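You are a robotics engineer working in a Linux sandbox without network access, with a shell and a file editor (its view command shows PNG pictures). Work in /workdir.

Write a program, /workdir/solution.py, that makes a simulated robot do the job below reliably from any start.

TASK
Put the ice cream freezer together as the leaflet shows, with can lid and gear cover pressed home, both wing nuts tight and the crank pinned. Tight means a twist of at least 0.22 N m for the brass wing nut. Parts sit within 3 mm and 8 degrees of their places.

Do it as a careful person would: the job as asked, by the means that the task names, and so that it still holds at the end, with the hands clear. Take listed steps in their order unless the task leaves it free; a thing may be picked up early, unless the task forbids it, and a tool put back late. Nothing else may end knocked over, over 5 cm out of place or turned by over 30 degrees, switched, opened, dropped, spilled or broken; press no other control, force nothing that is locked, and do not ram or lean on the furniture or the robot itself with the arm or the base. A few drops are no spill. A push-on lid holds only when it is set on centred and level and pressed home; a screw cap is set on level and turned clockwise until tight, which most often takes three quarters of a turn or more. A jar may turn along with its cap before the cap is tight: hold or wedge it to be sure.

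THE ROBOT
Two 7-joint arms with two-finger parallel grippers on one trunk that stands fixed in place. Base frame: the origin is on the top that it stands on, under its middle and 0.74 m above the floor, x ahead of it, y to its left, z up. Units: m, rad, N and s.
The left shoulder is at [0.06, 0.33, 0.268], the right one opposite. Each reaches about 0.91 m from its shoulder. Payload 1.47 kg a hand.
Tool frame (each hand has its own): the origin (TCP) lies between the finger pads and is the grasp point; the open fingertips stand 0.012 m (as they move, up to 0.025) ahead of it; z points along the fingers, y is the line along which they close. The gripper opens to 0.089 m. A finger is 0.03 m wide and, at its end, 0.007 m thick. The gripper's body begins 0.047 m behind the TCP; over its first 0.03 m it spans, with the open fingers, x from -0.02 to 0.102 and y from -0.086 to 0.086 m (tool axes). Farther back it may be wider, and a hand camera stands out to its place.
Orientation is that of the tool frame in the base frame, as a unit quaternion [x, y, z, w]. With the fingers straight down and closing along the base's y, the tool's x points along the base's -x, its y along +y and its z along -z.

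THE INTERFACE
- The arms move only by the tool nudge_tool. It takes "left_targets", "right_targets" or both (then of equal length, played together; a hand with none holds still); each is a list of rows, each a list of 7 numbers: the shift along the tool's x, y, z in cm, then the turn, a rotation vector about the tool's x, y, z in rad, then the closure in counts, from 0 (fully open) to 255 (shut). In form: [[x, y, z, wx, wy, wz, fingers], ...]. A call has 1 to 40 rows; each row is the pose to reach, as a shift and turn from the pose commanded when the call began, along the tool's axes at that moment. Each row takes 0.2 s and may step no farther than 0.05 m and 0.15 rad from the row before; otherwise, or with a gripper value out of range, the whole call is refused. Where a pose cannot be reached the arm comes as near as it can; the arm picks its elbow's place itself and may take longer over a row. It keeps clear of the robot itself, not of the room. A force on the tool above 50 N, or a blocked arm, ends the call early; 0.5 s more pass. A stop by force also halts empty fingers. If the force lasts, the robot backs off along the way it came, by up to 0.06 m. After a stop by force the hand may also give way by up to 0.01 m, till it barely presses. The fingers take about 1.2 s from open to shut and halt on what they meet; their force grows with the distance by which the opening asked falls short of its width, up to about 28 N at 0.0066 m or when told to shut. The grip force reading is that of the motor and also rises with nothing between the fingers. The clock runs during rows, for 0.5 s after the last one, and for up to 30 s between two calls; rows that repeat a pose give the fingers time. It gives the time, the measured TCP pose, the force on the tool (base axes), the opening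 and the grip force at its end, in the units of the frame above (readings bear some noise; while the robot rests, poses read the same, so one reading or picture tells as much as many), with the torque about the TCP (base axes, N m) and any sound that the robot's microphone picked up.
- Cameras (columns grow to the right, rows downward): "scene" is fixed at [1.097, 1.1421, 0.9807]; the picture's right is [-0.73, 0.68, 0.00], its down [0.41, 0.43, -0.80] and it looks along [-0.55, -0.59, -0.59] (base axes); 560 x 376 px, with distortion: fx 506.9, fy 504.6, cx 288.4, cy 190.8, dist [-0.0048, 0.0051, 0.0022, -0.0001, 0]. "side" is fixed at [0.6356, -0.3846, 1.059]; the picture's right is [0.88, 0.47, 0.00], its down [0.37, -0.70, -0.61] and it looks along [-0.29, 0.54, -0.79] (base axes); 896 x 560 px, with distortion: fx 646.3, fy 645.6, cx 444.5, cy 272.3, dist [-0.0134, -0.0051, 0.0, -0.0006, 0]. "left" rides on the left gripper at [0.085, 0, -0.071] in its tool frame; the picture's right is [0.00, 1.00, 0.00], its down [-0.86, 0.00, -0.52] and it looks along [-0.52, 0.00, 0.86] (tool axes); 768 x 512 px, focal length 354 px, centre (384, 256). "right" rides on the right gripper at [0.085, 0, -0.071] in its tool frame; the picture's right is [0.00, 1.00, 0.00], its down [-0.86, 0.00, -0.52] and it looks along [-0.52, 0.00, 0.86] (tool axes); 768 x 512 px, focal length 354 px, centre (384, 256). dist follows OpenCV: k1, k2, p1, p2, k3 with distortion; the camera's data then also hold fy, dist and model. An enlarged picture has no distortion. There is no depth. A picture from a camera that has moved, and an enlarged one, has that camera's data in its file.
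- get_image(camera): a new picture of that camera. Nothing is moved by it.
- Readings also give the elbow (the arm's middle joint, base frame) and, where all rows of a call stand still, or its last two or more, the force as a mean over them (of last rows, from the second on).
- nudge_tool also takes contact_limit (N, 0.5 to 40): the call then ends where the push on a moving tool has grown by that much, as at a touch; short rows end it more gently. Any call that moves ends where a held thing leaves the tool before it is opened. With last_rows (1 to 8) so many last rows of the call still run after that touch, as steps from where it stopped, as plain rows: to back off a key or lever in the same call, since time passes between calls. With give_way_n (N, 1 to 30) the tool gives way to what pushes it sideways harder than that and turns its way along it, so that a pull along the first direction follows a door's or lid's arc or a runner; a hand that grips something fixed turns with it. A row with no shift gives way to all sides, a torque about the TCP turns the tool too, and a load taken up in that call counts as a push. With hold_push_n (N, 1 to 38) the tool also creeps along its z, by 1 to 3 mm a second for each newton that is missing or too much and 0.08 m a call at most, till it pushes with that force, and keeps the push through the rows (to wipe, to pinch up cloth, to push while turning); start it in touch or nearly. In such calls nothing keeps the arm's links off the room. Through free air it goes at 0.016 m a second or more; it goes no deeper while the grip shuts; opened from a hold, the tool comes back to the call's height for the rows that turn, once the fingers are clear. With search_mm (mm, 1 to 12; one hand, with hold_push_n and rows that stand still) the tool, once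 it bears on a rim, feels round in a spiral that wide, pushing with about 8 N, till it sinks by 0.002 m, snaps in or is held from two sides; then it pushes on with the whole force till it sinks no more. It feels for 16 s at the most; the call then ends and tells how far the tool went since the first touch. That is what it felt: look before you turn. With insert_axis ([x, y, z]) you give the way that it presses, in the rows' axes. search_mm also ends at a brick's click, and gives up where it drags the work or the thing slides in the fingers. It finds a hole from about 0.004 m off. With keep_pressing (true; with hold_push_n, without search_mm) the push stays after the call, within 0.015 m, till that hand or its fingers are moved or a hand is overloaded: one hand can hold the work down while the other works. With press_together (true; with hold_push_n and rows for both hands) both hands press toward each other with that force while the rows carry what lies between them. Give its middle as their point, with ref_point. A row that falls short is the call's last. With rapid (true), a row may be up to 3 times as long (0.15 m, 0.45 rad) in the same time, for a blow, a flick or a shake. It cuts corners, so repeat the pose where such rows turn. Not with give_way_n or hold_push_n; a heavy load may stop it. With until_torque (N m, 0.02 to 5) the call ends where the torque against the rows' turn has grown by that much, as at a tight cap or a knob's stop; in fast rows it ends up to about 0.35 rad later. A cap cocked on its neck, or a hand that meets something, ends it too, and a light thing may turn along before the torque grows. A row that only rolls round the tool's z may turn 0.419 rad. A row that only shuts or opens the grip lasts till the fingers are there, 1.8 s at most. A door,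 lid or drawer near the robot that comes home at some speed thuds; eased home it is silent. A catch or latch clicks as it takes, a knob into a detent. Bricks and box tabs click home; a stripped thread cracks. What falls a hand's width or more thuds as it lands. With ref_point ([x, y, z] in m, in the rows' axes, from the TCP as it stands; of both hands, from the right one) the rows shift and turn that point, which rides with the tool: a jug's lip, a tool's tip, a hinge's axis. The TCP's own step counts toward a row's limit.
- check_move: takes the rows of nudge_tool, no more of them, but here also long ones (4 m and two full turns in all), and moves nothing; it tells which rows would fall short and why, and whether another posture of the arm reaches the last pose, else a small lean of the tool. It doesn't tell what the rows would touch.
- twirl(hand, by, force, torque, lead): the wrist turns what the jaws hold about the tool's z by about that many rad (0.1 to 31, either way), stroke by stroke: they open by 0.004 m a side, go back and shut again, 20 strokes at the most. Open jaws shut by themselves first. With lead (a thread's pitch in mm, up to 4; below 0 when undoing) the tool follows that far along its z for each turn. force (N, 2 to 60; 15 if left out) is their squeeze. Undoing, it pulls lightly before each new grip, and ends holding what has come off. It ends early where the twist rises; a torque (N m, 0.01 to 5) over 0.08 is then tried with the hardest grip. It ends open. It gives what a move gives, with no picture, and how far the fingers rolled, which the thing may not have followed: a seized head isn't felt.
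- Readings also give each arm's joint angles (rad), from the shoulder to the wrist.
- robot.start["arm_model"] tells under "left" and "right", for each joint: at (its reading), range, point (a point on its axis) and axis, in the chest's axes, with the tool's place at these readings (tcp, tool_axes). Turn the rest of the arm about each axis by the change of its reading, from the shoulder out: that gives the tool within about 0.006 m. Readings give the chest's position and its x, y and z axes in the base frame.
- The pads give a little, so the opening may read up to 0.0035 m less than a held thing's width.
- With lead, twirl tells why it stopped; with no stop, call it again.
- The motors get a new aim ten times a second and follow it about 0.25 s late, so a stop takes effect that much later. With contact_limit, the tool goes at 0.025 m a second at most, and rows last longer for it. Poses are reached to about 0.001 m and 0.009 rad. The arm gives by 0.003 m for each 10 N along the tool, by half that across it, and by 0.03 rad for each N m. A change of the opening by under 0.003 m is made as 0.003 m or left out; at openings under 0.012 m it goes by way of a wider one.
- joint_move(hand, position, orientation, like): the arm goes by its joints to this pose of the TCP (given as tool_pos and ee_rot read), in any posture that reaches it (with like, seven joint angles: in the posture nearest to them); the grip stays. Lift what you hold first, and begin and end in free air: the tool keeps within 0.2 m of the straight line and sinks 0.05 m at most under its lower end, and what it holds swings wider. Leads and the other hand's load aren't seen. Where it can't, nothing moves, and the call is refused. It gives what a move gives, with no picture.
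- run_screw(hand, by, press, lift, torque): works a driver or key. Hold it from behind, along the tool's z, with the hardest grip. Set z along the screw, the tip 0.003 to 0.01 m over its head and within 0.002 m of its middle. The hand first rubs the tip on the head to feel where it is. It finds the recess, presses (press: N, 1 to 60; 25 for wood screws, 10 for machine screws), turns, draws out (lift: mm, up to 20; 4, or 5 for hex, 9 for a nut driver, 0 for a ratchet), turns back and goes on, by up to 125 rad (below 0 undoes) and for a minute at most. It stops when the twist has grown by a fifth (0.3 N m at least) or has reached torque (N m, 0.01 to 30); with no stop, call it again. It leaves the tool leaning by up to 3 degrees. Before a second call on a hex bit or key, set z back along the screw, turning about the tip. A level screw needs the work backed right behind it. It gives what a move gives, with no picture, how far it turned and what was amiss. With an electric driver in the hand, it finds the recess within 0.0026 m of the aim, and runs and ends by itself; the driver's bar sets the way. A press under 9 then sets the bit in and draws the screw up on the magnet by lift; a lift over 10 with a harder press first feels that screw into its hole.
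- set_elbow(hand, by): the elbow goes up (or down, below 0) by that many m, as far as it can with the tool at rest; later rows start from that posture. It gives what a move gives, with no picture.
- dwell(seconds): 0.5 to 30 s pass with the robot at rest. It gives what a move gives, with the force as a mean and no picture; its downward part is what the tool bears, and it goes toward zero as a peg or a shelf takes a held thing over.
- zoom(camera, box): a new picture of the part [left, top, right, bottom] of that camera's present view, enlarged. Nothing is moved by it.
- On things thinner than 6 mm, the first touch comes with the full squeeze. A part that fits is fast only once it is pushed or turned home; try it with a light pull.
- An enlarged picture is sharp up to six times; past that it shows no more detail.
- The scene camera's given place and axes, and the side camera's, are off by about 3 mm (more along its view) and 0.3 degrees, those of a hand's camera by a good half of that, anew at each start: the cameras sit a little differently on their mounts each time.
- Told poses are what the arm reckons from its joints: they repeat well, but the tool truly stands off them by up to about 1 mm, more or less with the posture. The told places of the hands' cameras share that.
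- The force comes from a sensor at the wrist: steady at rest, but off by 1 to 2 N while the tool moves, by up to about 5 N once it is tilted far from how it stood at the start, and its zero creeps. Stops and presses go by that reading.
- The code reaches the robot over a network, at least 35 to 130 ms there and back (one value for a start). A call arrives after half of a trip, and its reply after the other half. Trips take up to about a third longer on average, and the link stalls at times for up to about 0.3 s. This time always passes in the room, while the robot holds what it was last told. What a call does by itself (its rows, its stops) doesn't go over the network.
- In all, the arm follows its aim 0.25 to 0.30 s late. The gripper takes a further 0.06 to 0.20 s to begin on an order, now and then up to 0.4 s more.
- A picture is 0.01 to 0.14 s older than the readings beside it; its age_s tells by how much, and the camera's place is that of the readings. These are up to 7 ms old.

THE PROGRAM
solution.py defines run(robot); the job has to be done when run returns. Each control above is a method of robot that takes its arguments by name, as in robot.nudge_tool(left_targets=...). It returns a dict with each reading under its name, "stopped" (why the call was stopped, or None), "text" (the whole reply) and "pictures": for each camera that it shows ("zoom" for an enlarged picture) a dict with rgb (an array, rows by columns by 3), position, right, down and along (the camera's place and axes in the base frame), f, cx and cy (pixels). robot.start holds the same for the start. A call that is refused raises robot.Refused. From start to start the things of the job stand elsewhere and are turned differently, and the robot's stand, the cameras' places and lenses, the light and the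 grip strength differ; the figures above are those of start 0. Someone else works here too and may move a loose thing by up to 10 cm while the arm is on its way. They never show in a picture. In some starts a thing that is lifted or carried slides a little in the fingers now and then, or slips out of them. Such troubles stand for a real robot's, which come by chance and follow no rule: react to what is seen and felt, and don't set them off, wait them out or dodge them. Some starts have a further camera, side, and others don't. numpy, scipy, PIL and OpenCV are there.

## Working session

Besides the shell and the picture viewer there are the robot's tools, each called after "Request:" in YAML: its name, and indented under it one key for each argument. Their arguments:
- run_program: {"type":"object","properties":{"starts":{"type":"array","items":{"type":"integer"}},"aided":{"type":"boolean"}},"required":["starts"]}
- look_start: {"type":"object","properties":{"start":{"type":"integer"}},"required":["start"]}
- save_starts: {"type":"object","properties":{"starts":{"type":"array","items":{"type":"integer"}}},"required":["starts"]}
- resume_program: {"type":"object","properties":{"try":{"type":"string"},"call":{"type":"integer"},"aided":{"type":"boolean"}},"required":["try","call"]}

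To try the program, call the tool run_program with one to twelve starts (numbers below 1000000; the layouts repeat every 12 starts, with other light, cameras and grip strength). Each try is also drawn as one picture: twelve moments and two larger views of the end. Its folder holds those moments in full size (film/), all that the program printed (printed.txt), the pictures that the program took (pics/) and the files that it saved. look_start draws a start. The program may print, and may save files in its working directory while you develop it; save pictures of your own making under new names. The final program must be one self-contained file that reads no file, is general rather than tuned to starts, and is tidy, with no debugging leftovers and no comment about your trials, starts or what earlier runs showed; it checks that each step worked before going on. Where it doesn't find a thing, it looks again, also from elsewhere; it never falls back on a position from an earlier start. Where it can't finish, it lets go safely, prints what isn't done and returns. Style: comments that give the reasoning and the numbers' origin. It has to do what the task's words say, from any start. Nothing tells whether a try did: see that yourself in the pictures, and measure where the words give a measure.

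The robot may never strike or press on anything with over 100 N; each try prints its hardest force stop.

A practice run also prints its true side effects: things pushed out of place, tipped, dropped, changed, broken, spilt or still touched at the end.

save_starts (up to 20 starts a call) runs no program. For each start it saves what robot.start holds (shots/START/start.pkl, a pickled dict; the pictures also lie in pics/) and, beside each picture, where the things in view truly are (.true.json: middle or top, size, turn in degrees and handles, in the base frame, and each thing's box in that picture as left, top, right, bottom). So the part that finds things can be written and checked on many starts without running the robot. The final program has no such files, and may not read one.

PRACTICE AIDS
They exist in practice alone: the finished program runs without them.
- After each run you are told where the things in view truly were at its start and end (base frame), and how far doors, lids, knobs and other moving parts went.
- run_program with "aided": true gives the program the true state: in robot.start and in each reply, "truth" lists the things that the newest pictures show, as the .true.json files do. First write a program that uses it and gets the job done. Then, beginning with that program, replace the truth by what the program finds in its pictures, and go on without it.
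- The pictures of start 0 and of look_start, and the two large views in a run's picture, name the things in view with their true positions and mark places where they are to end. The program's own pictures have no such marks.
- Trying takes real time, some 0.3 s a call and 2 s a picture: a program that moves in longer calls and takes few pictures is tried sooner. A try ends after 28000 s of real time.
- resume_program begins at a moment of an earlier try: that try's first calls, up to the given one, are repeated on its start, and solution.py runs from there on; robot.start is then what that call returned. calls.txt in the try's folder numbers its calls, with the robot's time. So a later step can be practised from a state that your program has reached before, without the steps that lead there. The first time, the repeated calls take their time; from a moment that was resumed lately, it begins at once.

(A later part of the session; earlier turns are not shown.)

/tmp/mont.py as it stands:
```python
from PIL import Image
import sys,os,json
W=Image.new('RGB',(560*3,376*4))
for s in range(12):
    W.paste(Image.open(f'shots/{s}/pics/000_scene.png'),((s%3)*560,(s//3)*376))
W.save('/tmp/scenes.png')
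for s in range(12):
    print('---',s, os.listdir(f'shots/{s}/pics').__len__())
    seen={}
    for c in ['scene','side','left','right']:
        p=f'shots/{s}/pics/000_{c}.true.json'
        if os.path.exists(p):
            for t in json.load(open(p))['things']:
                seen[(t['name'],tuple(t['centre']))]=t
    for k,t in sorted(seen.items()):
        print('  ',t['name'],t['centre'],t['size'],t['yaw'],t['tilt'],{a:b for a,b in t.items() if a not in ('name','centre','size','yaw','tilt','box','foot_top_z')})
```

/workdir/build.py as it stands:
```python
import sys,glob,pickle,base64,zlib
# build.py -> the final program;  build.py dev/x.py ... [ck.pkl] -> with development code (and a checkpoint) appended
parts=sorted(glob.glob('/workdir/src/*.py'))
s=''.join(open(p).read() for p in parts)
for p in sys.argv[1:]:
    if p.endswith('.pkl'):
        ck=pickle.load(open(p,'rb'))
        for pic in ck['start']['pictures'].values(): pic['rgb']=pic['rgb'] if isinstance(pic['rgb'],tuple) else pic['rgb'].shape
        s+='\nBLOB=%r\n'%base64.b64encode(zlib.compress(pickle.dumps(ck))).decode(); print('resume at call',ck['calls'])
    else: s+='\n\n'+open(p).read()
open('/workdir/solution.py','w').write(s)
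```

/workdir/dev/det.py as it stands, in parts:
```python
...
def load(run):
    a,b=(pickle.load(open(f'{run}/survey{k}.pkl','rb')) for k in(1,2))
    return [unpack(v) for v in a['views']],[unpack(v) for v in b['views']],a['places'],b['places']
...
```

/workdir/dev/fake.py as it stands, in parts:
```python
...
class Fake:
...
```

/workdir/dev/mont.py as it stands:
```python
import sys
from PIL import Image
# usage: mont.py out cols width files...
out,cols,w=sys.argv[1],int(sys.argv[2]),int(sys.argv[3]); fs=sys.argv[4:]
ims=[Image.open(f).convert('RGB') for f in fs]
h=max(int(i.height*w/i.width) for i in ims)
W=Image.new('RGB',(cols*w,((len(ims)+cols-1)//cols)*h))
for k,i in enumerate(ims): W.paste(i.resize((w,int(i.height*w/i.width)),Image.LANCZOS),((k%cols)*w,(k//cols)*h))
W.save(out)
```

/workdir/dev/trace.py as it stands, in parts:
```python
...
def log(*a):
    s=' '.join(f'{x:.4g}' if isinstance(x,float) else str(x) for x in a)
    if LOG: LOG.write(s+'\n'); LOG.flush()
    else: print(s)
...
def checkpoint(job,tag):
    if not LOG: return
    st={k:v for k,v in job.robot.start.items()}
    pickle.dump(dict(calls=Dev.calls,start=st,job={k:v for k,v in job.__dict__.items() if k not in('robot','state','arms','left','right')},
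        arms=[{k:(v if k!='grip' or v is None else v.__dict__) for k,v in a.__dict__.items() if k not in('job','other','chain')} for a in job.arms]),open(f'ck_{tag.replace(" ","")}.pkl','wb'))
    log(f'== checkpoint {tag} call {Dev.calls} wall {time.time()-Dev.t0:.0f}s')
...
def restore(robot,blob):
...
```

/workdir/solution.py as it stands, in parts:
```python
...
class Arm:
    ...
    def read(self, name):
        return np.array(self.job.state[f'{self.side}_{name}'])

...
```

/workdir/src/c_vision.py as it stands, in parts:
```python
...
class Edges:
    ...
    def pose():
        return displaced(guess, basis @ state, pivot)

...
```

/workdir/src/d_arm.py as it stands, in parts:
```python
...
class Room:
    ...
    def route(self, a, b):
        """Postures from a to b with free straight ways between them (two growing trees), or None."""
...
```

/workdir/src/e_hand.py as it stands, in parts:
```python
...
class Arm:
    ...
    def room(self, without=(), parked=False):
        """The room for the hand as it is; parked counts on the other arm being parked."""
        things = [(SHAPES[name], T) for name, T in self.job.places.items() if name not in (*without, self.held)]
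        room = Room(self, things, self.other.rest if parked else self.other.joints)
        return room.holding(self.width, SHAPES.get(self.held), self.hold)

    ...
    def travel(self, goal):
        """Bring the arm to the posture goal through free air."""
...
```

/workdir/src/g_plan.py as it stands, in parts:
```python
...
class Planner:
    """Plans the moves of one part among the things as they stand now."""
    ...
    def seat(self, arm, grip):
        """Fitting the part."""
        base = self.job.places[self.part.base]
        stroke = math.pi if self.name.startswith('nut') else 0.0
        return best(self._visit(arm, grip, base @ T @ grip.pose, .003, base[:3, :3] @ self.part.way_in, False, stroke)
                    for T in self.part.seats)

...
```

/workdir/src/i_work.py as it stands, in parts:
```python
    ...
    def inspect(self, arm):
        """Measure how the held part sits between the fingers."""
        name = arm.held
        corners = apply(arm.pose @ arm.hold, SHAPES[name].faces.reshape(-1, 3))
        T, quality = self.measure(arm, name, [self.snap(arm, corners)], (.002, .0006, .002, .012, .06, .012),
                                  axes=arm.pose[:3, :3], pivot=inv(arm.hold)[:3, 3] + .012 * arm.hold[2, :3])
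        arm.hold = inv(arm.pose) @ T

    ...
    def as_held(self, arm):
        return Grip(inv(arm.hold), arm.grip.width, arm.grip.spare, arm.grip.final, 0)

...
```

```bash
cd /workdir; R=runs/011_start10; grep -v detect $R/log.txt | tail -n +22 | cut -c1-260; grep detect $R/log.txt | tail -13;  python3 dev/mont.py /tmp/m.png 3 520 $(ls $R/f0*.jpg | tail -n 8) $R/p_can*.jpg
```

```text
  fit#5 locate tub n=1 q=[0.68] d= [ 1.14 -0.17 -0.2 ] r= [-0.24 -0.17  0.02]
36 t=50.2 travel r [ 564.1 -202.6  367.3] F [ 0.  -0.2 -0.1] M [0.02 0.   0.  ] w=34.4  
37 t=51.8 travel r [ 457.8 -561.3  456.4] F [ 0.  -0.2  0.1] M [0.02 0.02 0.01] w=34.4  
38 t=54.5 travel l [450.8 381.9 417. ] F [ 0.8 -1.6  0.9] M [0.14 0.1  0.05] w=88.8  
39 t=55.3 jaws l [451.  382.1 417.2] F [ 0.8 -1.6  0.9] M [0.14 0.11 0.05] w=88.8  
41 t=57.1 travel l [294.4 610.6 395.6] F [ 0.7 -1.   1. ] M [ 0.06  0.02 -0.04] w=88.8  
42 t=57.9 jaws l [294.9 610.1 395.5] F [ 0.5 -1.   1. ] M [ 0.06 -0.01 -0.04] w=88.8  
== checkpoint can call 43 wall 111s
44 t=84.5 jaws l [294.9 610.1 395.4] F [ 0.5 -0.8  1.2] M [ 0.03 -0.03 -0.03] w=25.2  
45 t=87.1 travel l [413.7 261.6 299.8] F [ 0.4 -0.5  0.6] M [0.06 0.05 0.02] w=25.2  
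46 t=88.8 travel l [174.4  -3.5 227.4] F [-0.4 -0.5  0.2] M [ 0.06 -0.05 -0.01] w=25.2  
  fit#6 locate can n=1 q=[0.8] d= [ 1.67 -0.51 -0.47] r= [-0.17 -0.16 -0.  ]
48 t=90.0 fetch l [175.5  -3.  192.3] F [-0.2 -0.5  0.5] M [ 0.09 -0.04  0.01] w=25.2  
  fit#7 locate can n=2 q=[0.7  0.54] d= [-0.07 -0.06  0.05] r= [-0.   -0.02 -0.  ]
50 t=93.5 fetch l [175.2  -3.9 157.9] F [ 0.1 -0.1  0.1] M [0.02 0.02 0.01] w=25.2 {'contact_limit': 6} 
51 t=94.9 jaws l [175.3  -3.8 157.8] F [ 0.5 -0.1  0.1] M [ 0.06  0.01 -0.04] w=5.2  
52 t=96.5 lift l [175.8  -3.7 197.4] F [-0.3 -0.1 -2.9] M [-0.09 -0.1  -0.02] w=5.2  
  fit#8 inspect can n=1 q=[0.8] d= [0.33 0.05 0.41] r= [-0.52 -0.01 -0.  ]
== checkpoint canheld call 53 wall 145s
54 t=100.2 travel l [273.   30.1 311.8] F [  1.2   8.9 -12.2] M [-0.75  0.13  0.02] w=0.0  stopped (left hand): the held thing left the tool; the commanded pose is now the measured one
55 t=103.0 travel l [268.  -13.  560.4] F [-0.5  0.5 -0.3] M [-0.08 -0.08  0.01] w=0.0  
56 t=104.7 travel l [327.7 193.4 390.9] F [-0.4  0.1  0.3] M [ 0.01 -0.05  0.  ] w=0.0  
  fit#9 inspect can n=1 q=[0.13] d= [ 3.02 -0.04  1.13] r= [-0.   -1.89  0.28]
58 t=107.2 sight l [407.8 114.3 391.2] F [-0.1 -0.1  0.4] M [ 0.02 -0.03 -0.01] w=0.0  
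61 t=110.0 sight l [287.7 232.5 390.8] F [-0.1 -0.1  0.3] M [ 0.02 -0.02  0.01] w=0.0  
63 t=111.8 sight l [326.9 193.8 390.9] F [-0.1  0.2  0. ] M [-0.03 -0.01 -0.01] w=0.0  
  fit#10 sight tub n=3 q=[0.6  0.5  0.48] d= [ 0.3   0.65 -0.18] r= [ 0.04 -0.11 -0.09]
64 t=113.8 approach l [326.  190.8 379.7] F [ 0.3 -0.1  0.3] M [0.02 0.04 0.  ] w=0.0  
  fit#11 inspect can n=1 q=[0.09] d= [3.74 0.34 6.4 ] r= [-0.81  5.01  0.39]
66 t=115.2 approach l [325.  188.3 378.9] F [-0.1 -0.1  0.2] M [ 0.03 -0.04  0.01] w=0.0  
68 t=123.9 insert l [325.7 188.3 219.3] F [ 0.  -0.2  0.4] M [ 0.04 -0.02  0.  ] w=0.0 {'contact_limit': 5} 
69 t=127.5 insert l [325.8 188.2 172.7] F [0.1 0.  0.1] M [ 0.01  0.01 -0.01] w=0.0 {'contact_limit': 5} 
LEFT can -5.382
71 t=128.8 jaws l [325.8 188.2 172.7] F [0.  0.1 0.1] M [ 0.   -0.01  0.  ] w=15.9  
72 t=130.4 release l [327.  188.9 192.4] F [ 0.  -0.2  0.3] M [ 0.04 -0.01 -0.01] w=15.9  
73 t=131.4 release l [328.8 191.4 242.6] F [-0.2 -0.1 -0.2] M [ 0.03 -0.04 -0.01] w=15.9  
  fit#12 locate can n=1 q=[0.03] d= [ 4.62  1.64 -0.1 ] r= [-0.06  0.13  0.  ]
  detect block 13 True [387. 572.  14.] 0.8s
  detect can 15 True [152.  36.  79.] 0.8s
  detect leaflet 15 True [-100.  592.  133.] 2.0s
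  detect frame 15 True [264. 465.  16.] 1.2s
  detect lid 15 True [ 190. -153.   14.] 1.2s
  detect dasher 15 True [340.   9.  32.] 2.0s
  detect crank 15 True [342. 498.  13.] 6.0s
  detect cover 15 True [ 74. 532.  18.] 1.1s
  detect gear 15 True [203. 621.  13.] 1.1s
  detect nut 1 15 True [428. 466.   9.] 2.5s
  detect nut 2 15 True [435. 300.   9.] 2.4s
  detect pin 15 True [338. 643.  20.] 0.8s
  detect block 15 True [387. 572.  14.] 1.0s
```

View /tmp/m.png

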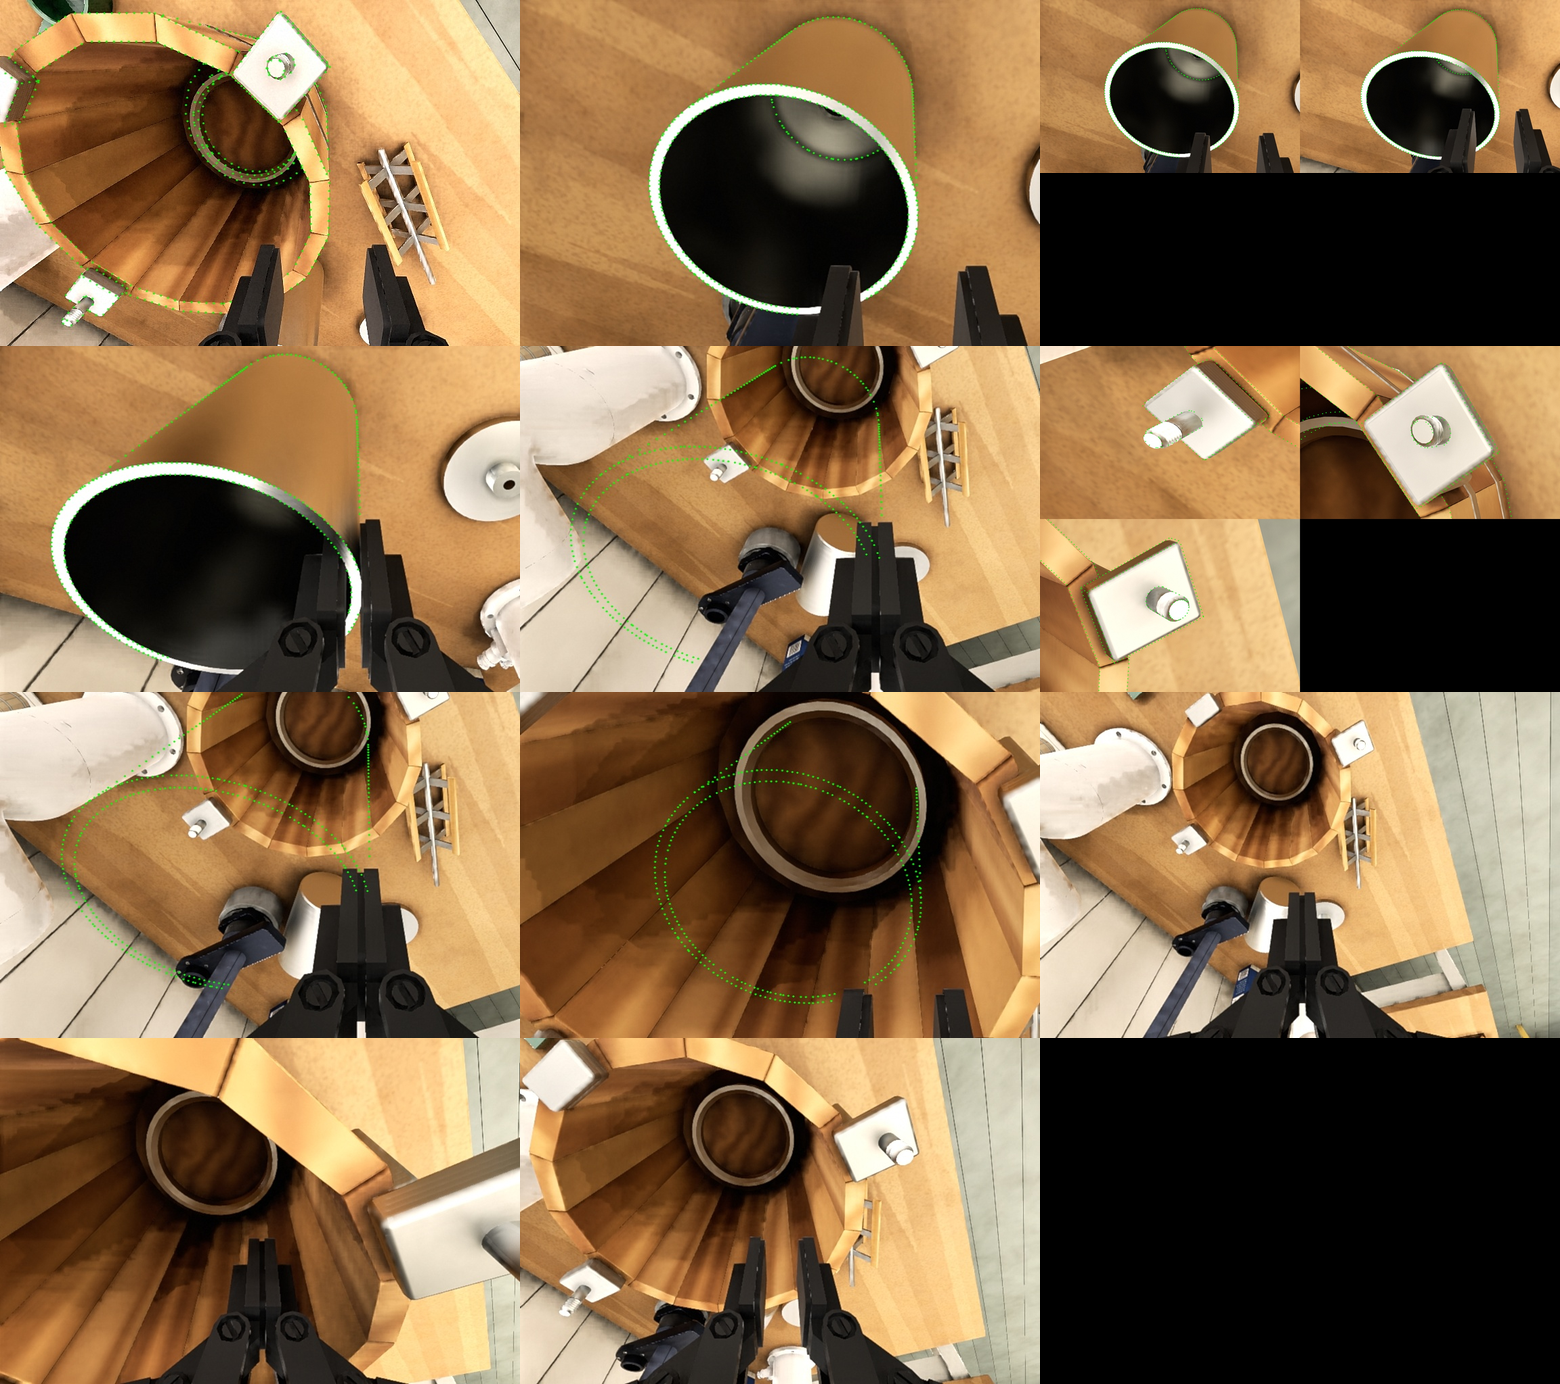

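```bash
cd /workdir; R=runs/011_start10; ls $R/film; sed -n 50,58p $R/calls.txt; cat > /tmp/c1.py <<'E'
import os,sys
os.chdir('/tmp')
__name__='offline'
exec(open('/workdir/solution.py').read()); exec(open('/workdir/dev/fake.py').read())
def offline(path):
    import base64,zlib
    ck=pickle.load(open(path,'rb'))
    for pic in ck['start']['pictures'].values(): pic['rgb']=pic['rgb'].shape
    r=Fake(0); job=restore(r,base64.b64encode(zlib.compress(pickle.dumps(ck)))); job.state=ck['state']; r.st=dict(ck['state']); r.aim={a.side:a.aim for a in job.arms}
    return job
E
cp /tmp/c1.py dev/off.py; sed -i "s/pickle.dump(dict(calls=Dev.calls,start=st,/pickle.dump(dict(calls=Dev.calls,start=st,state={k:v for k,v in job.state.items() if k!='pictures'},/" dev/trace.py
ls $R/pics | tail -30 | head -12; python3 dev/mont.py /tmp/m.png 2 700 $R/film/*0[89]* $R/film/*10*
```

```text
00_0s.png
01_6s.png
02_40s.png
03_46s.png
04_52s.png
05_57s.png
06_90s.png
07_96s.png
08_103s.png
09_110s.png
10_131s.png
11_132s.png
50 93.5 s nudge_tool
51 94.9 s nudge_tool
52 96.5 s nudge_tool
53 96.5 s zoom
54 100.2 s joint_move
55 103.0 s joint_move
56 104.7 s joint_move
57 104.7 s zoom
58 107.2 s nudge_tool
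039_zoom.json
039_zoom.png
045_left.json
045_left.png
049_left.json
049_left.png
054_zoom.json
054_zoom.png
057_zoom.json
057_zoom.png
062_zoom.json
062_zoom.png
```

View /workdir/runs/011_start10/film.png

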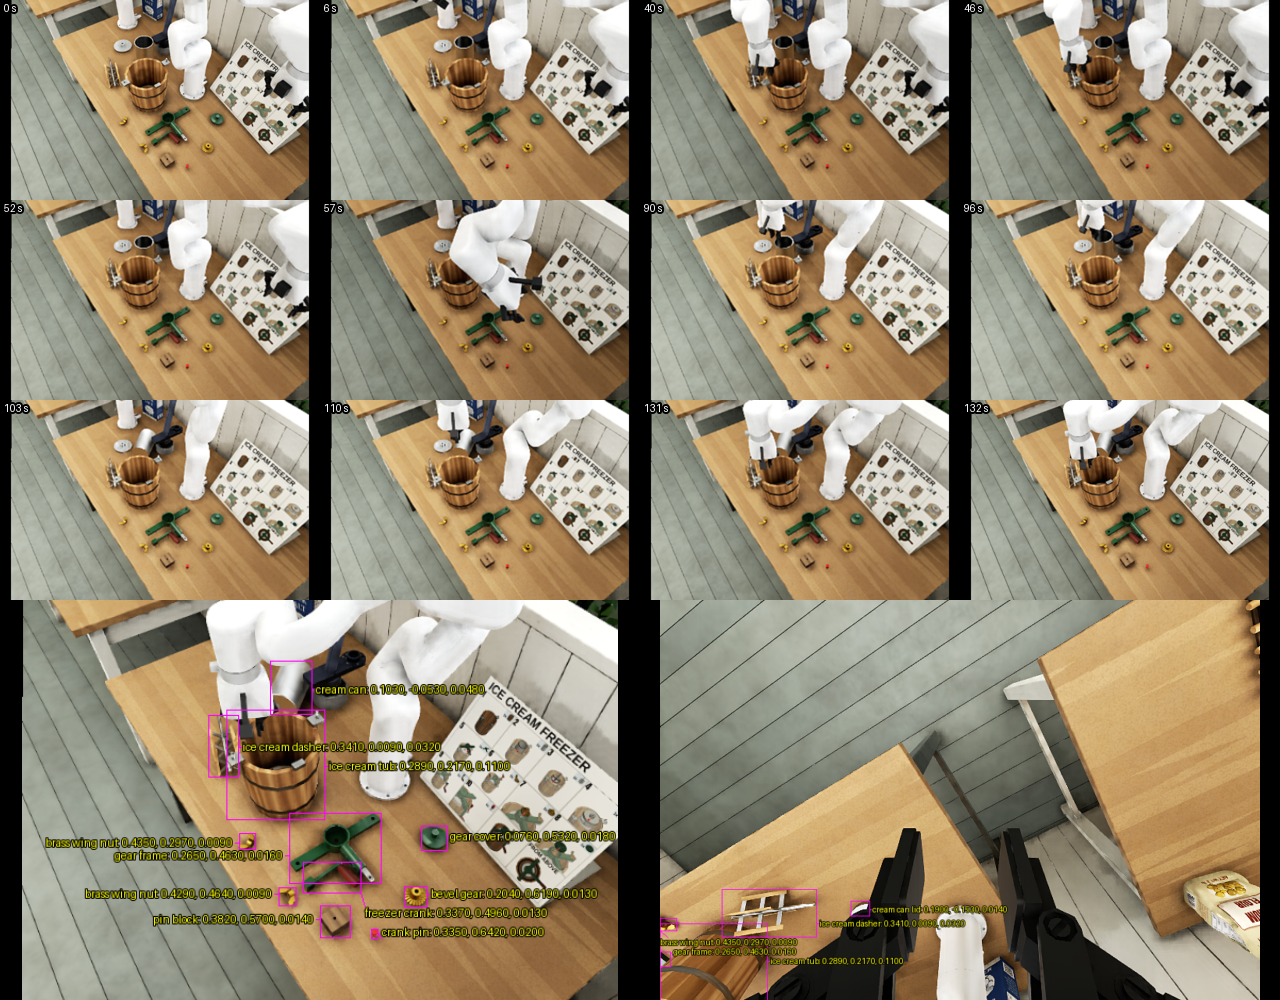

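```bash
cd /workdir; cat > dev/x3.py <<'E'
def run(robot):
    job=restore(robot,BLOB); arm=job.left; name='can'
    visit=Planner(job,name).seat(arm,job.as_held(arm)); way=arm.room().route(arm.joints,visit.posture)
    log(np.array(way)); log([arm.chain.pose(q)[:3,3] for q in way])
    job.inspect(arm)
    arm.travel(visit.posture); job.inspect(arm)
E
python3 build.py dev/layouts.py dev/common.py dev/trace.py dev/x3.py runs/011_start10/ck_canheld.pkl
```

```text
resume at call 53
```

Request:
resume_program:
  try: "011_start10"
  call: 53

```text
start 10: the program ran to its end; ended at 106 s after 5 calls; force stops 0; side effects: none; picture: runs/012_start10/film.png
truly, at the start (base frame, m): ice cream tub middle [0.27, 0.251, 0.11], turned 90.0 degrees; cream can middle [0.153, 0.036, 0.078], turned 16.0 degrees; ice cream dasher middle [0.341, 0.009, 0.032], turned -109.0 degrees; gear frame middle [0.265, 0.463, 0.016], turned 90.0 degrees; bevel gear middle [0.204, 0.619, 0.013], turned -176.0 degrees; freezer crank middle [0.337, 0.496, 0.013], turned 95.0 degrees; crank pin middle [0.335, 0.642, 0.02], turned 142.0 degrees; cream can lid middle [0.19, -0.153, 0.014], turned -92.0 degrees; brass wing nut middle [0.429, 0.464, 0.009], turned 95.0 degrees; brass wing nut middle [0.435, 0.297, 0.009], turned 26.0 degrees; gear cover middle [0.076, 0.532, 0.018], turned 148.0 degrees; leaflet middle [-0.1, 0.588, 0.133], turned 86.0 degrees
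truly, at the end (base frame, m): ice cream tub middle [0.289, 0.217, 0.11], turned 90.0 degrees; cream can middle [0.289, -0.095, 0.048], turned 18.0 degrees; ice cream dasher middle [0.351, 0.01, 0.032], turned -71.0 degrees; gear frame middle [0.265, 0.463, 0.016], turned 90.0 degrees; bevel gear middle [0.204, 0.619, 0.013], turned -176.0 degrees; freezer crank middle [0.337, 0.496, 0.013], turned 95.0 degrees; crank pin middle [0.335, 0.642, 0.02], turned 142.0 degrees; cream can lid middle [0.189, -0.164, 0.014], turned -95.0 degrees; brass wing nut middle [0.429, 0.464, 0.009], turned 95.0 degrees; brass wing nut middle [0.435, 0.297, 0.009], turned 26.0 degrees; gear cover middle [0.076, 0.532, 0.018], turned 148.0 degrees
```

```bash
cd /workdir; cat runs/012_start10/log.txt | cut -c1-300; ls runs/012_start10/film
```

```text
[[ 1.162 -0.363  0.072  2.494  0.026  1.007  1.726]
 [ 0.473 -0.235  0.001  1.224 -0.002  2.159  1.517]
 [ 0.474 -0.562  0.     2.084 -0.002  1.627  1.518]]
[array([ 0.176, -0.004,  0.197]), array([0.328, 0.193, 0.571]), array([0.328, 0.193, 0.391])]
  fit#1 inspect can n=1 q=[0.83] d= [-0.04 -0.02  0.03] r= [-0.01 -0.01  0.04]
55 t=102.8 travel l [292.8  22.8 370.6] F [-0.6  0.7  4.2] M [-0.03 -0.11  0.  ] w=0.0  stopped (left hand): the held thing left the tool; the commanded pose is now the measured one
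56 t=104.4 travel l [328.  193.4 451.7] F [ 0.  -0.2 -0.1] M [ 0.05 -0.02  0.01] w=0.0  
57 t=105.5 travel l [327.6 192.7 390.7] F [-0.1 -0.2  0.2] M [ 0.04 -0.01 -0.01] w=0.0  
  fit#2 inspect can n=1 q=[0.15] d= [1.3  0.12 0.41] r= [-0.2  -1.11  0.13]
00_0s.png
01_6s.png
02_34s.png
03_40s.png
04_46s.png
05_52s.png
06_57s.png
07_84s.png
08_90s.png
09_96s.png
10_103s.png
11_106s.png
```

```bash
cd /workdir; ls; ls src dev runs; wc -l src/*.py; cat build.py; cat src/a_geom.py src/b_shapes.py
```

```text
build.py
dev
pics
runs
shots
solution.py
src
start0
dev:
ba.py
common.py
det.py
f1.py
f2.py
fake.py
feas.py
kin.py
layouts.py
map.py
mont.py
off.py
ov.py
photo.py
shapes0.py
trace.py
viz.py
x0.py
x1.py
x2.py
x3.py

runs:
002_start6
003_start9
005_start0
006_start0
007_start0
008_start6
009_start10
010_start12
010_start13
010_start14
010_start15
010_start16
010_start17
010_start18
010_start19
010_start20
010_start21
010_start22
010_start23
011_start10
012_start10

src:
a_geom.py
b_shapes.py
c_vision.py
c_wsearch.py
d_arm.py
e_hand.py
f_parts.py
g_plan.py
h_job.py
i_work.py
  198 src/a_geom.py
   53 src/b_shapes.py
  200 src/c_vision.py
  155 src/c_wsearch.py
  284 src/d_arm.py
  157 src/e_hand.py
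  112 src/f_parts.py
  111 src/g_plan.py
  193 src/h_job.py
  172 src/i_work.py
 1635 total
import sys,glob,pickle,base64,zlib
# build.py -> the final program;  build.py dev/x.py ... [ck.pkl] -> with development code (and a checkpoint) appended
parts=sorted(glob.glob('/workdir/src/*.py'))
s=''.join(open(p).read() for p in parts)
for p in sys.argv[1:]:
    if p.endswith('.pkl'):
        ck=pickle.load(open(p,'rb'))
        for pic in ck['start']['pictures'].values(): pic['rgb']=pic['rgb'] if isinstance(pic['rgb'],tuple) else pic['rgb'].shape
        s+='\nBLOB=%r\n'%base64.b64encode(zlib.compress(pickle.dumps(ck))).decode(); print('resume at call',ck['calls'])
    else: s+='\n\n'+open(p).read()
open('/workdir/solution.py','w').write(s)
import copy
import functools
import math
from collections import namedtuple
from dataclasses import dataclass

import cv2
import numpy as np
from scipy.spatial import Delaunay, cKDTree
from scipy.spatial.transform import Rotation

MM = 1e-3
DEG = math.pi / 180
EX, EY, EZ = np.eye(3)


class Trouble(Exception):
    """A step did not come out as it should."""


class Lost(Trouble):
    """A thing is not where it was thought to be."""

    def __init__(self, name):
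        super().__init__(f'the {name} is not where it was')
        self.name = name


# ---------------------------------------------------------------------------
# Poses: 4 x 4 matrices, in m and rad
# ---------------------------------------------------------------------------

def move(x=0.0, y=0.0, z=0.0):
    T = np.eye(4)
    T[:3, 3] = x, y, z
    return T


def turn(vector):
    T = np.eye(4)
    T[:3, :3] = Rotation.from_rotvec(vector).as_matrix()
    return T


def inv(T):
    out = np.eye(4)
    out[:3, :3] = T[:3, :3].T
    out[:3, 3] = -T[:3, :3].T @ T[:3, 3]
    return out


def apply(T, points):
    return np.asarray(points) @ T[:3, :3].T + T[:3, 3]


def rotvec(T):
    return Rotation.from_matrix(T[:3, :3]).as_rotvec()


def norm(v):
    return np.linalg.norm(v, axis=-1)


def unit(v):
    return v / (norm(v)[..., None] + 1e-12)


def heading(v):
    return math.atan2(v[1], v[0])


def wrap(angle, period=2 * math.pi):
    return (angle + period / 2) % period - period / 2


def between(A, B, share):
    """The pose that share of the straight way from A to B."""
    T = A @ turn(rotvec(inv(A) @ B) * share)
    T[:3, 3] = A[:3, 3] + share * (B[:3, 3] - A[:3, 3])
    return T


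def line(poses, step, spin):
    """Poses on the straight ways through poses, at most step (m) and spin (rad) apart, without the first."""
    out = []
    for A, B in zip(poses, poses[1:]):
        count = int(max(norm(B[:3, 3] - A[:3, 3]) / step, norm(rotvec(inv(A) @ B)) / spin)) + 1
        out += [between(A, B, (k + 1) / count) for k in range(count)]
    return out


def displaced(T, step, pivot):
    """T shifted by step[:3] and turned by step[3:] about the point pivot."""
    return move(*(pivot + step[:3])) @ turn(step[3:]) @ move(*-pivot) @ T


# ---------------------------------------------------------------------------
# Shapes: triangle meshes, built from outlines in mm
# ---------------------------------------------------------------------------

def skin(rings):
    """Triangles that join each closed ring of corners to the next."""
    a, d = rings[:-1], rings[1:]
    b, c = np.roll(a, -1, 1), np.roll(d, -1, 1)
    faces = np.concatenate([np.stack([a, b, c], 2), np.stack([a, c, d], 2)]).reshape(-1, 3, 3)
    area = np.cross(faces[:, 1] - faces[:, 0], faces[:, 2] - faces[:, 0])
    outward = np.einsum('ij,ij', area, faces[:, 0]) > 0
    return faces[norm(area) > 1e-9][:, ::1 if outward else -1] * MM


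def lathe(profile, sides=40):
    """A closed (radius, z) outline swept round z."""
    r, z = np.array(list(profile) + [profile[0]], float).T
    a = (np.arange(sides) + .5) * 2 * math.pi / sides
    return skin(np.stack([np.outer(r, np.cos(a)), np.outer(r, np.sin(a)), np.outer(z, a * 0 + 1)], 2))


def rod(radius, z0, z1, sides=24):
    return lathe([(0, z0), (radius, z0), (radius, z1), (0, z1)], sides)


def prism(outline, z0, z1):
    """A convex (x, y) outline drawn out along z."""
    rim = np.array(outline, float)
    hub = rim * 0 + rim.mean(0)
    return skin(np.array([np.c_[xy, np.full(len(xy), z)] for xy, z in ((hub, z0), (rim, z0), (rim, z1), (hub, z1))]))


def box(x0, x1, y0, y1, z0, z1):
    return prism([(x0, y0), (x1, y0), (x1, y1), (x0, y1)], z0, z1)


def put(faces, x=0, y=0, z=0, about=EZ, by=0):
    """The faces turned by so many degrees, then shifted by so many mm."""
    return apply(move(x * MM, y * MM, z * MM) @ turn(about * by * DEG), faces)


def scatter(faces, spacing):
    """Points all over the faces, about spacing apart, and the face of each."""
    points, owners = [], []
    for k, face in enumerate(faces):
        # Rows fan out from the corner opposite the shortest side.
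        first = np.argmin(norm(np.roll(face, -1, 0) - np.roll(face, -2, 0)))
        a, b, c = np.roll(face, -first, 0)
        u = np.linspace(0, 1, int(max(norm(b - a), norm(c - a)) / spacing * 1.5) + 2)[:, None, None]
        v = np.linspace(0, 1, int(norm(c - b) / spacing * 1.5) + 2)[None, :, None]
        points.append((a + u * (b - a + v * (c - b))).reshape(-1, 3))
        owners.append(np.full(len(points[-1]), k))
    points, owners = np.concatenate(points), np.concatenate(owners)
    keep = np.unique(np.floor(points / spacing + .37).astype(int), axis=0, return_index=True)[1]
    return points[keep], owners[keep]


class Shape:
    """A rigid thing made of (colour, faces) pieces, with the edges a camera may see."""

    def __init__(self, *pieces, spacing=3 * MM):
        self.faces = np.concatenate([faces for _, faces in pieces])
        self.colours = np.concatenate([[colour] * len(faces) for colour, faces in pieces])
        self.normals = unit(np.cross(self.faces[:, 1] - self.faces[:, 0], self.faces[:, 2] - self.faces[:, 0]))
        corners = self.faces.reshape(-1, 3)
        self.middle = (corners.min(0) + corners.max(0)) / 2
        self.radius = norm(corners - self.middle).max()
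        self.spacing, self._cloud = spacing, None
        edges, first = [], 0
        for _, faces in pieces:
            sides = {}
            for k, face in enumerate(np.round(faces * 1e7).astype(int).tolist(), first):
                for i in range(3):
                    sides.setdefault(tuple(sorted((tuple(face[i]), tuple(face[i - 1])))), []).append((k, i))
            edges += [(*pair[0], pair[1][0]) for pair in sides.values() if len(pair) == 2]
            first += len(faces)
        k, i, other = np.array(edges).T
        bend = np.einsum('ij,ij->i', self.normals[k], self.normals[other])
        k, i, other, bend = (x[bend < .9999] for x in (k, i, other, bend))
        self.ends = np.stack([self.faces[k, i], self.faces[k, i - 1]], 1)
        self.sides = np.stack([self.normals[k], self.normals[other]], 1)
        self.sharp = bend < math.cos(32 * DEG)

    def cloud(self):
        """Points on the surface and the face of each."""
        if self._cloud is None:
            self._cloud = scatter(self.faces, self.spacing)
        return self._cloud


def hidden(points, eye, faces):
    """Which points lie behind a face, seen from eye (all in one frame)."""
    a, b, c = (faces[:, i] - eye for i in range(3))
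    volume = np.einsum('ij,ij->i', a, np.cross(b, c))
    front = volume < -1e-15
    rays = (points - eye).astype(np.float32)
    # Each ray as a mix of the three rays to a face's corners: all shares are
    # positive where it passes through the face, and their sum tells the depth.
    shares = [rays @ (np.cross(p[front], q[front]) / volume[front, None]).T.astype(np.float32)
              for p, q in ((b, c), (c, a), (a, b))]
    inside = (shares[0] > -1e-5) & (shares[1] > -1e-5) & (shares[2] > -1e-5)
    return (inside & (sum(shares) > 1 + .4 * MM / norm(rays)[:, None])).any(1)


# ---------------------------------------------------------------------------
# The parts. All sizes are in mm and were measured in close-up pictures.
# ---------------------------------------------------------------------------

def ring(inner, outer, z0, z1, sides=40):
    return lathe([(inner, z0), (outer, z0), (outer, z1), (inner, z1)], sides)


def along_y(faces, z=0):
    return put(faces, z=z, about=EX, by=-90)


def around(count, *pieces):
    """The pieces repeated evenly round z."""
    return [(colour, put(faces, by=360 * k / count)) for k in range(count) for colour, faces in pieces]


ROOT2 = math.sqrt(2)                # a lathe with four sides makes a square from its half diagonal
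WING = put(prism([(8, 2.3), (17.9, 7.2), (23.9, 17.1), (21, 24), (14.2, 23), (8, 10.5)], -1.9, 1.9), about=EX, by=90)

# Upright parts have their origin in the middle of their foot. Tub and frame have x along
# the studs and y toward the crank; the crank has its origin in the middle of its hub.
PAD = box(-13.8, 13.8, 80.2, 95.6, 190, 200)
SHAPES = {
    'tub': Shape(('wood', lathe([(0, 0), (82.2, 0), (95, 190), (84.3, 190), (73.6, 13), (0, 13)], 16)),
                 ('steel', ring(54.8, 59.6, 13, 24)), ('steel', PAD),
                 *around(2, ('steel', box(86.1, 117.8, -13.7, 13.7, 191, 200)),
                         ('steel', put(lathe([(0, 200), (3.85, 200), (3.85, 217.3), (3.05, 219.4), (0, 219.4)], 20), 106))),
                 spacing=4 * MM),
    'can': Shape(('steel', lathe([(0, 0), (48.1, 0), (48.1, 155), (44.7, 155), (44.7, 3), (0, 3)], 48)), spacing=4 * MM),
    'dasher': Shape(('steel', lathe([(0, 0), (2.8, 0), (4.3, 2.4), (4.3, 203.6), (2.8, 206), (0, 206)], 16)),
                    *around(4, ('wood', box(33.4, 43, -1.7, 1.7, 15.3, 131.4)),
                            *(('steel', box(3, 34, -1.2, 1.2, z - 5.3, z + 5.3)) for z in (24.6, 72.8, 121.1)))),
    'lid': Shape(('steel', lathe([(5, 0), (52.2, 0), (52.2, 12), (14, 12), (14, 28), (5, 28)], 48))),
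    'frame': Shape(('green', lathe([(5, 0), (30.1, 0), (30.1, 32), (27, 32), (27, 4), (5, 4)])),
                   ('green', along_y(rod(10.9, 28, 100), 20.3)), ('green', box(-9.7, 9.7, 28, 100, 0, 9.7)),
                   ('steel', along_y(lathe([(0, 100), (6 * ROOT2, 100), (6 * ROOT2, 132.4), (4 * ROOT2, 136.2), (0, 136.2)], 4), 20.3)),
                   ('dark', put(rod(3.15, 14.25, 26.35, 16), y=126.6)),
                   *around(2, ('green', box(27.5, 119, -12.9, 12.9, 0, 9.7)), ('dark', put(rod(4.6, -.05, 9.75, 20), 106)))),
    'nut': Shape(('brass', ring(4.9, 9.05, 0, 11.1, 24)), *around(2, ('brass', WING)), spacing=2 * MM),
    'gear': Shape(('brass', lathe([(4.8, 0), (22.6, 0), (22.6, 6), (10, 6), (10, 26), (4.8, 26)], 32))),
    'cover': Shape(('green', lathe([(0, 0), (26, 0), (26, 6), (30.1, 6), (30.1, 13.8), (8.3, 17.6), (8.3, 33.2),
                                    (6.6, 35), (0, 35)]))),
    'crank': Shape(('green', along_y(ring(6.35 * ROOT2, 11.87 * ROOT2, -8.75, 8.75, 4))),
                   ('green', box(-6.7, 6.7, -.7, 5.8, -87.5, -11.4)),
                   ('red', along_y(lathe([(0, 5.8), (6.7, 5.8), (10, 16), (11.8, 52), (9.7, 68), (0, 68)], 24), -80))),
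    'pin': Shape(('steel', rod(2.5, 0, 22.7, 16)), ('red', rod(6.1, 22.7, 39.7)), spacing=2 * MM),
    'block': Shape(('wood', box(-22, 22, -22, 22, 0, 28))),
    'leaflet': Shape(('steel', put(prism([(0, 0), (-140, 265), (-193, 0)], -210, 210), about=EX, by=90)), spacing=8 * MM),
}
SHAPES['nut 1'] = SHAPES['nut 2'] = SHAPES['nut']
```

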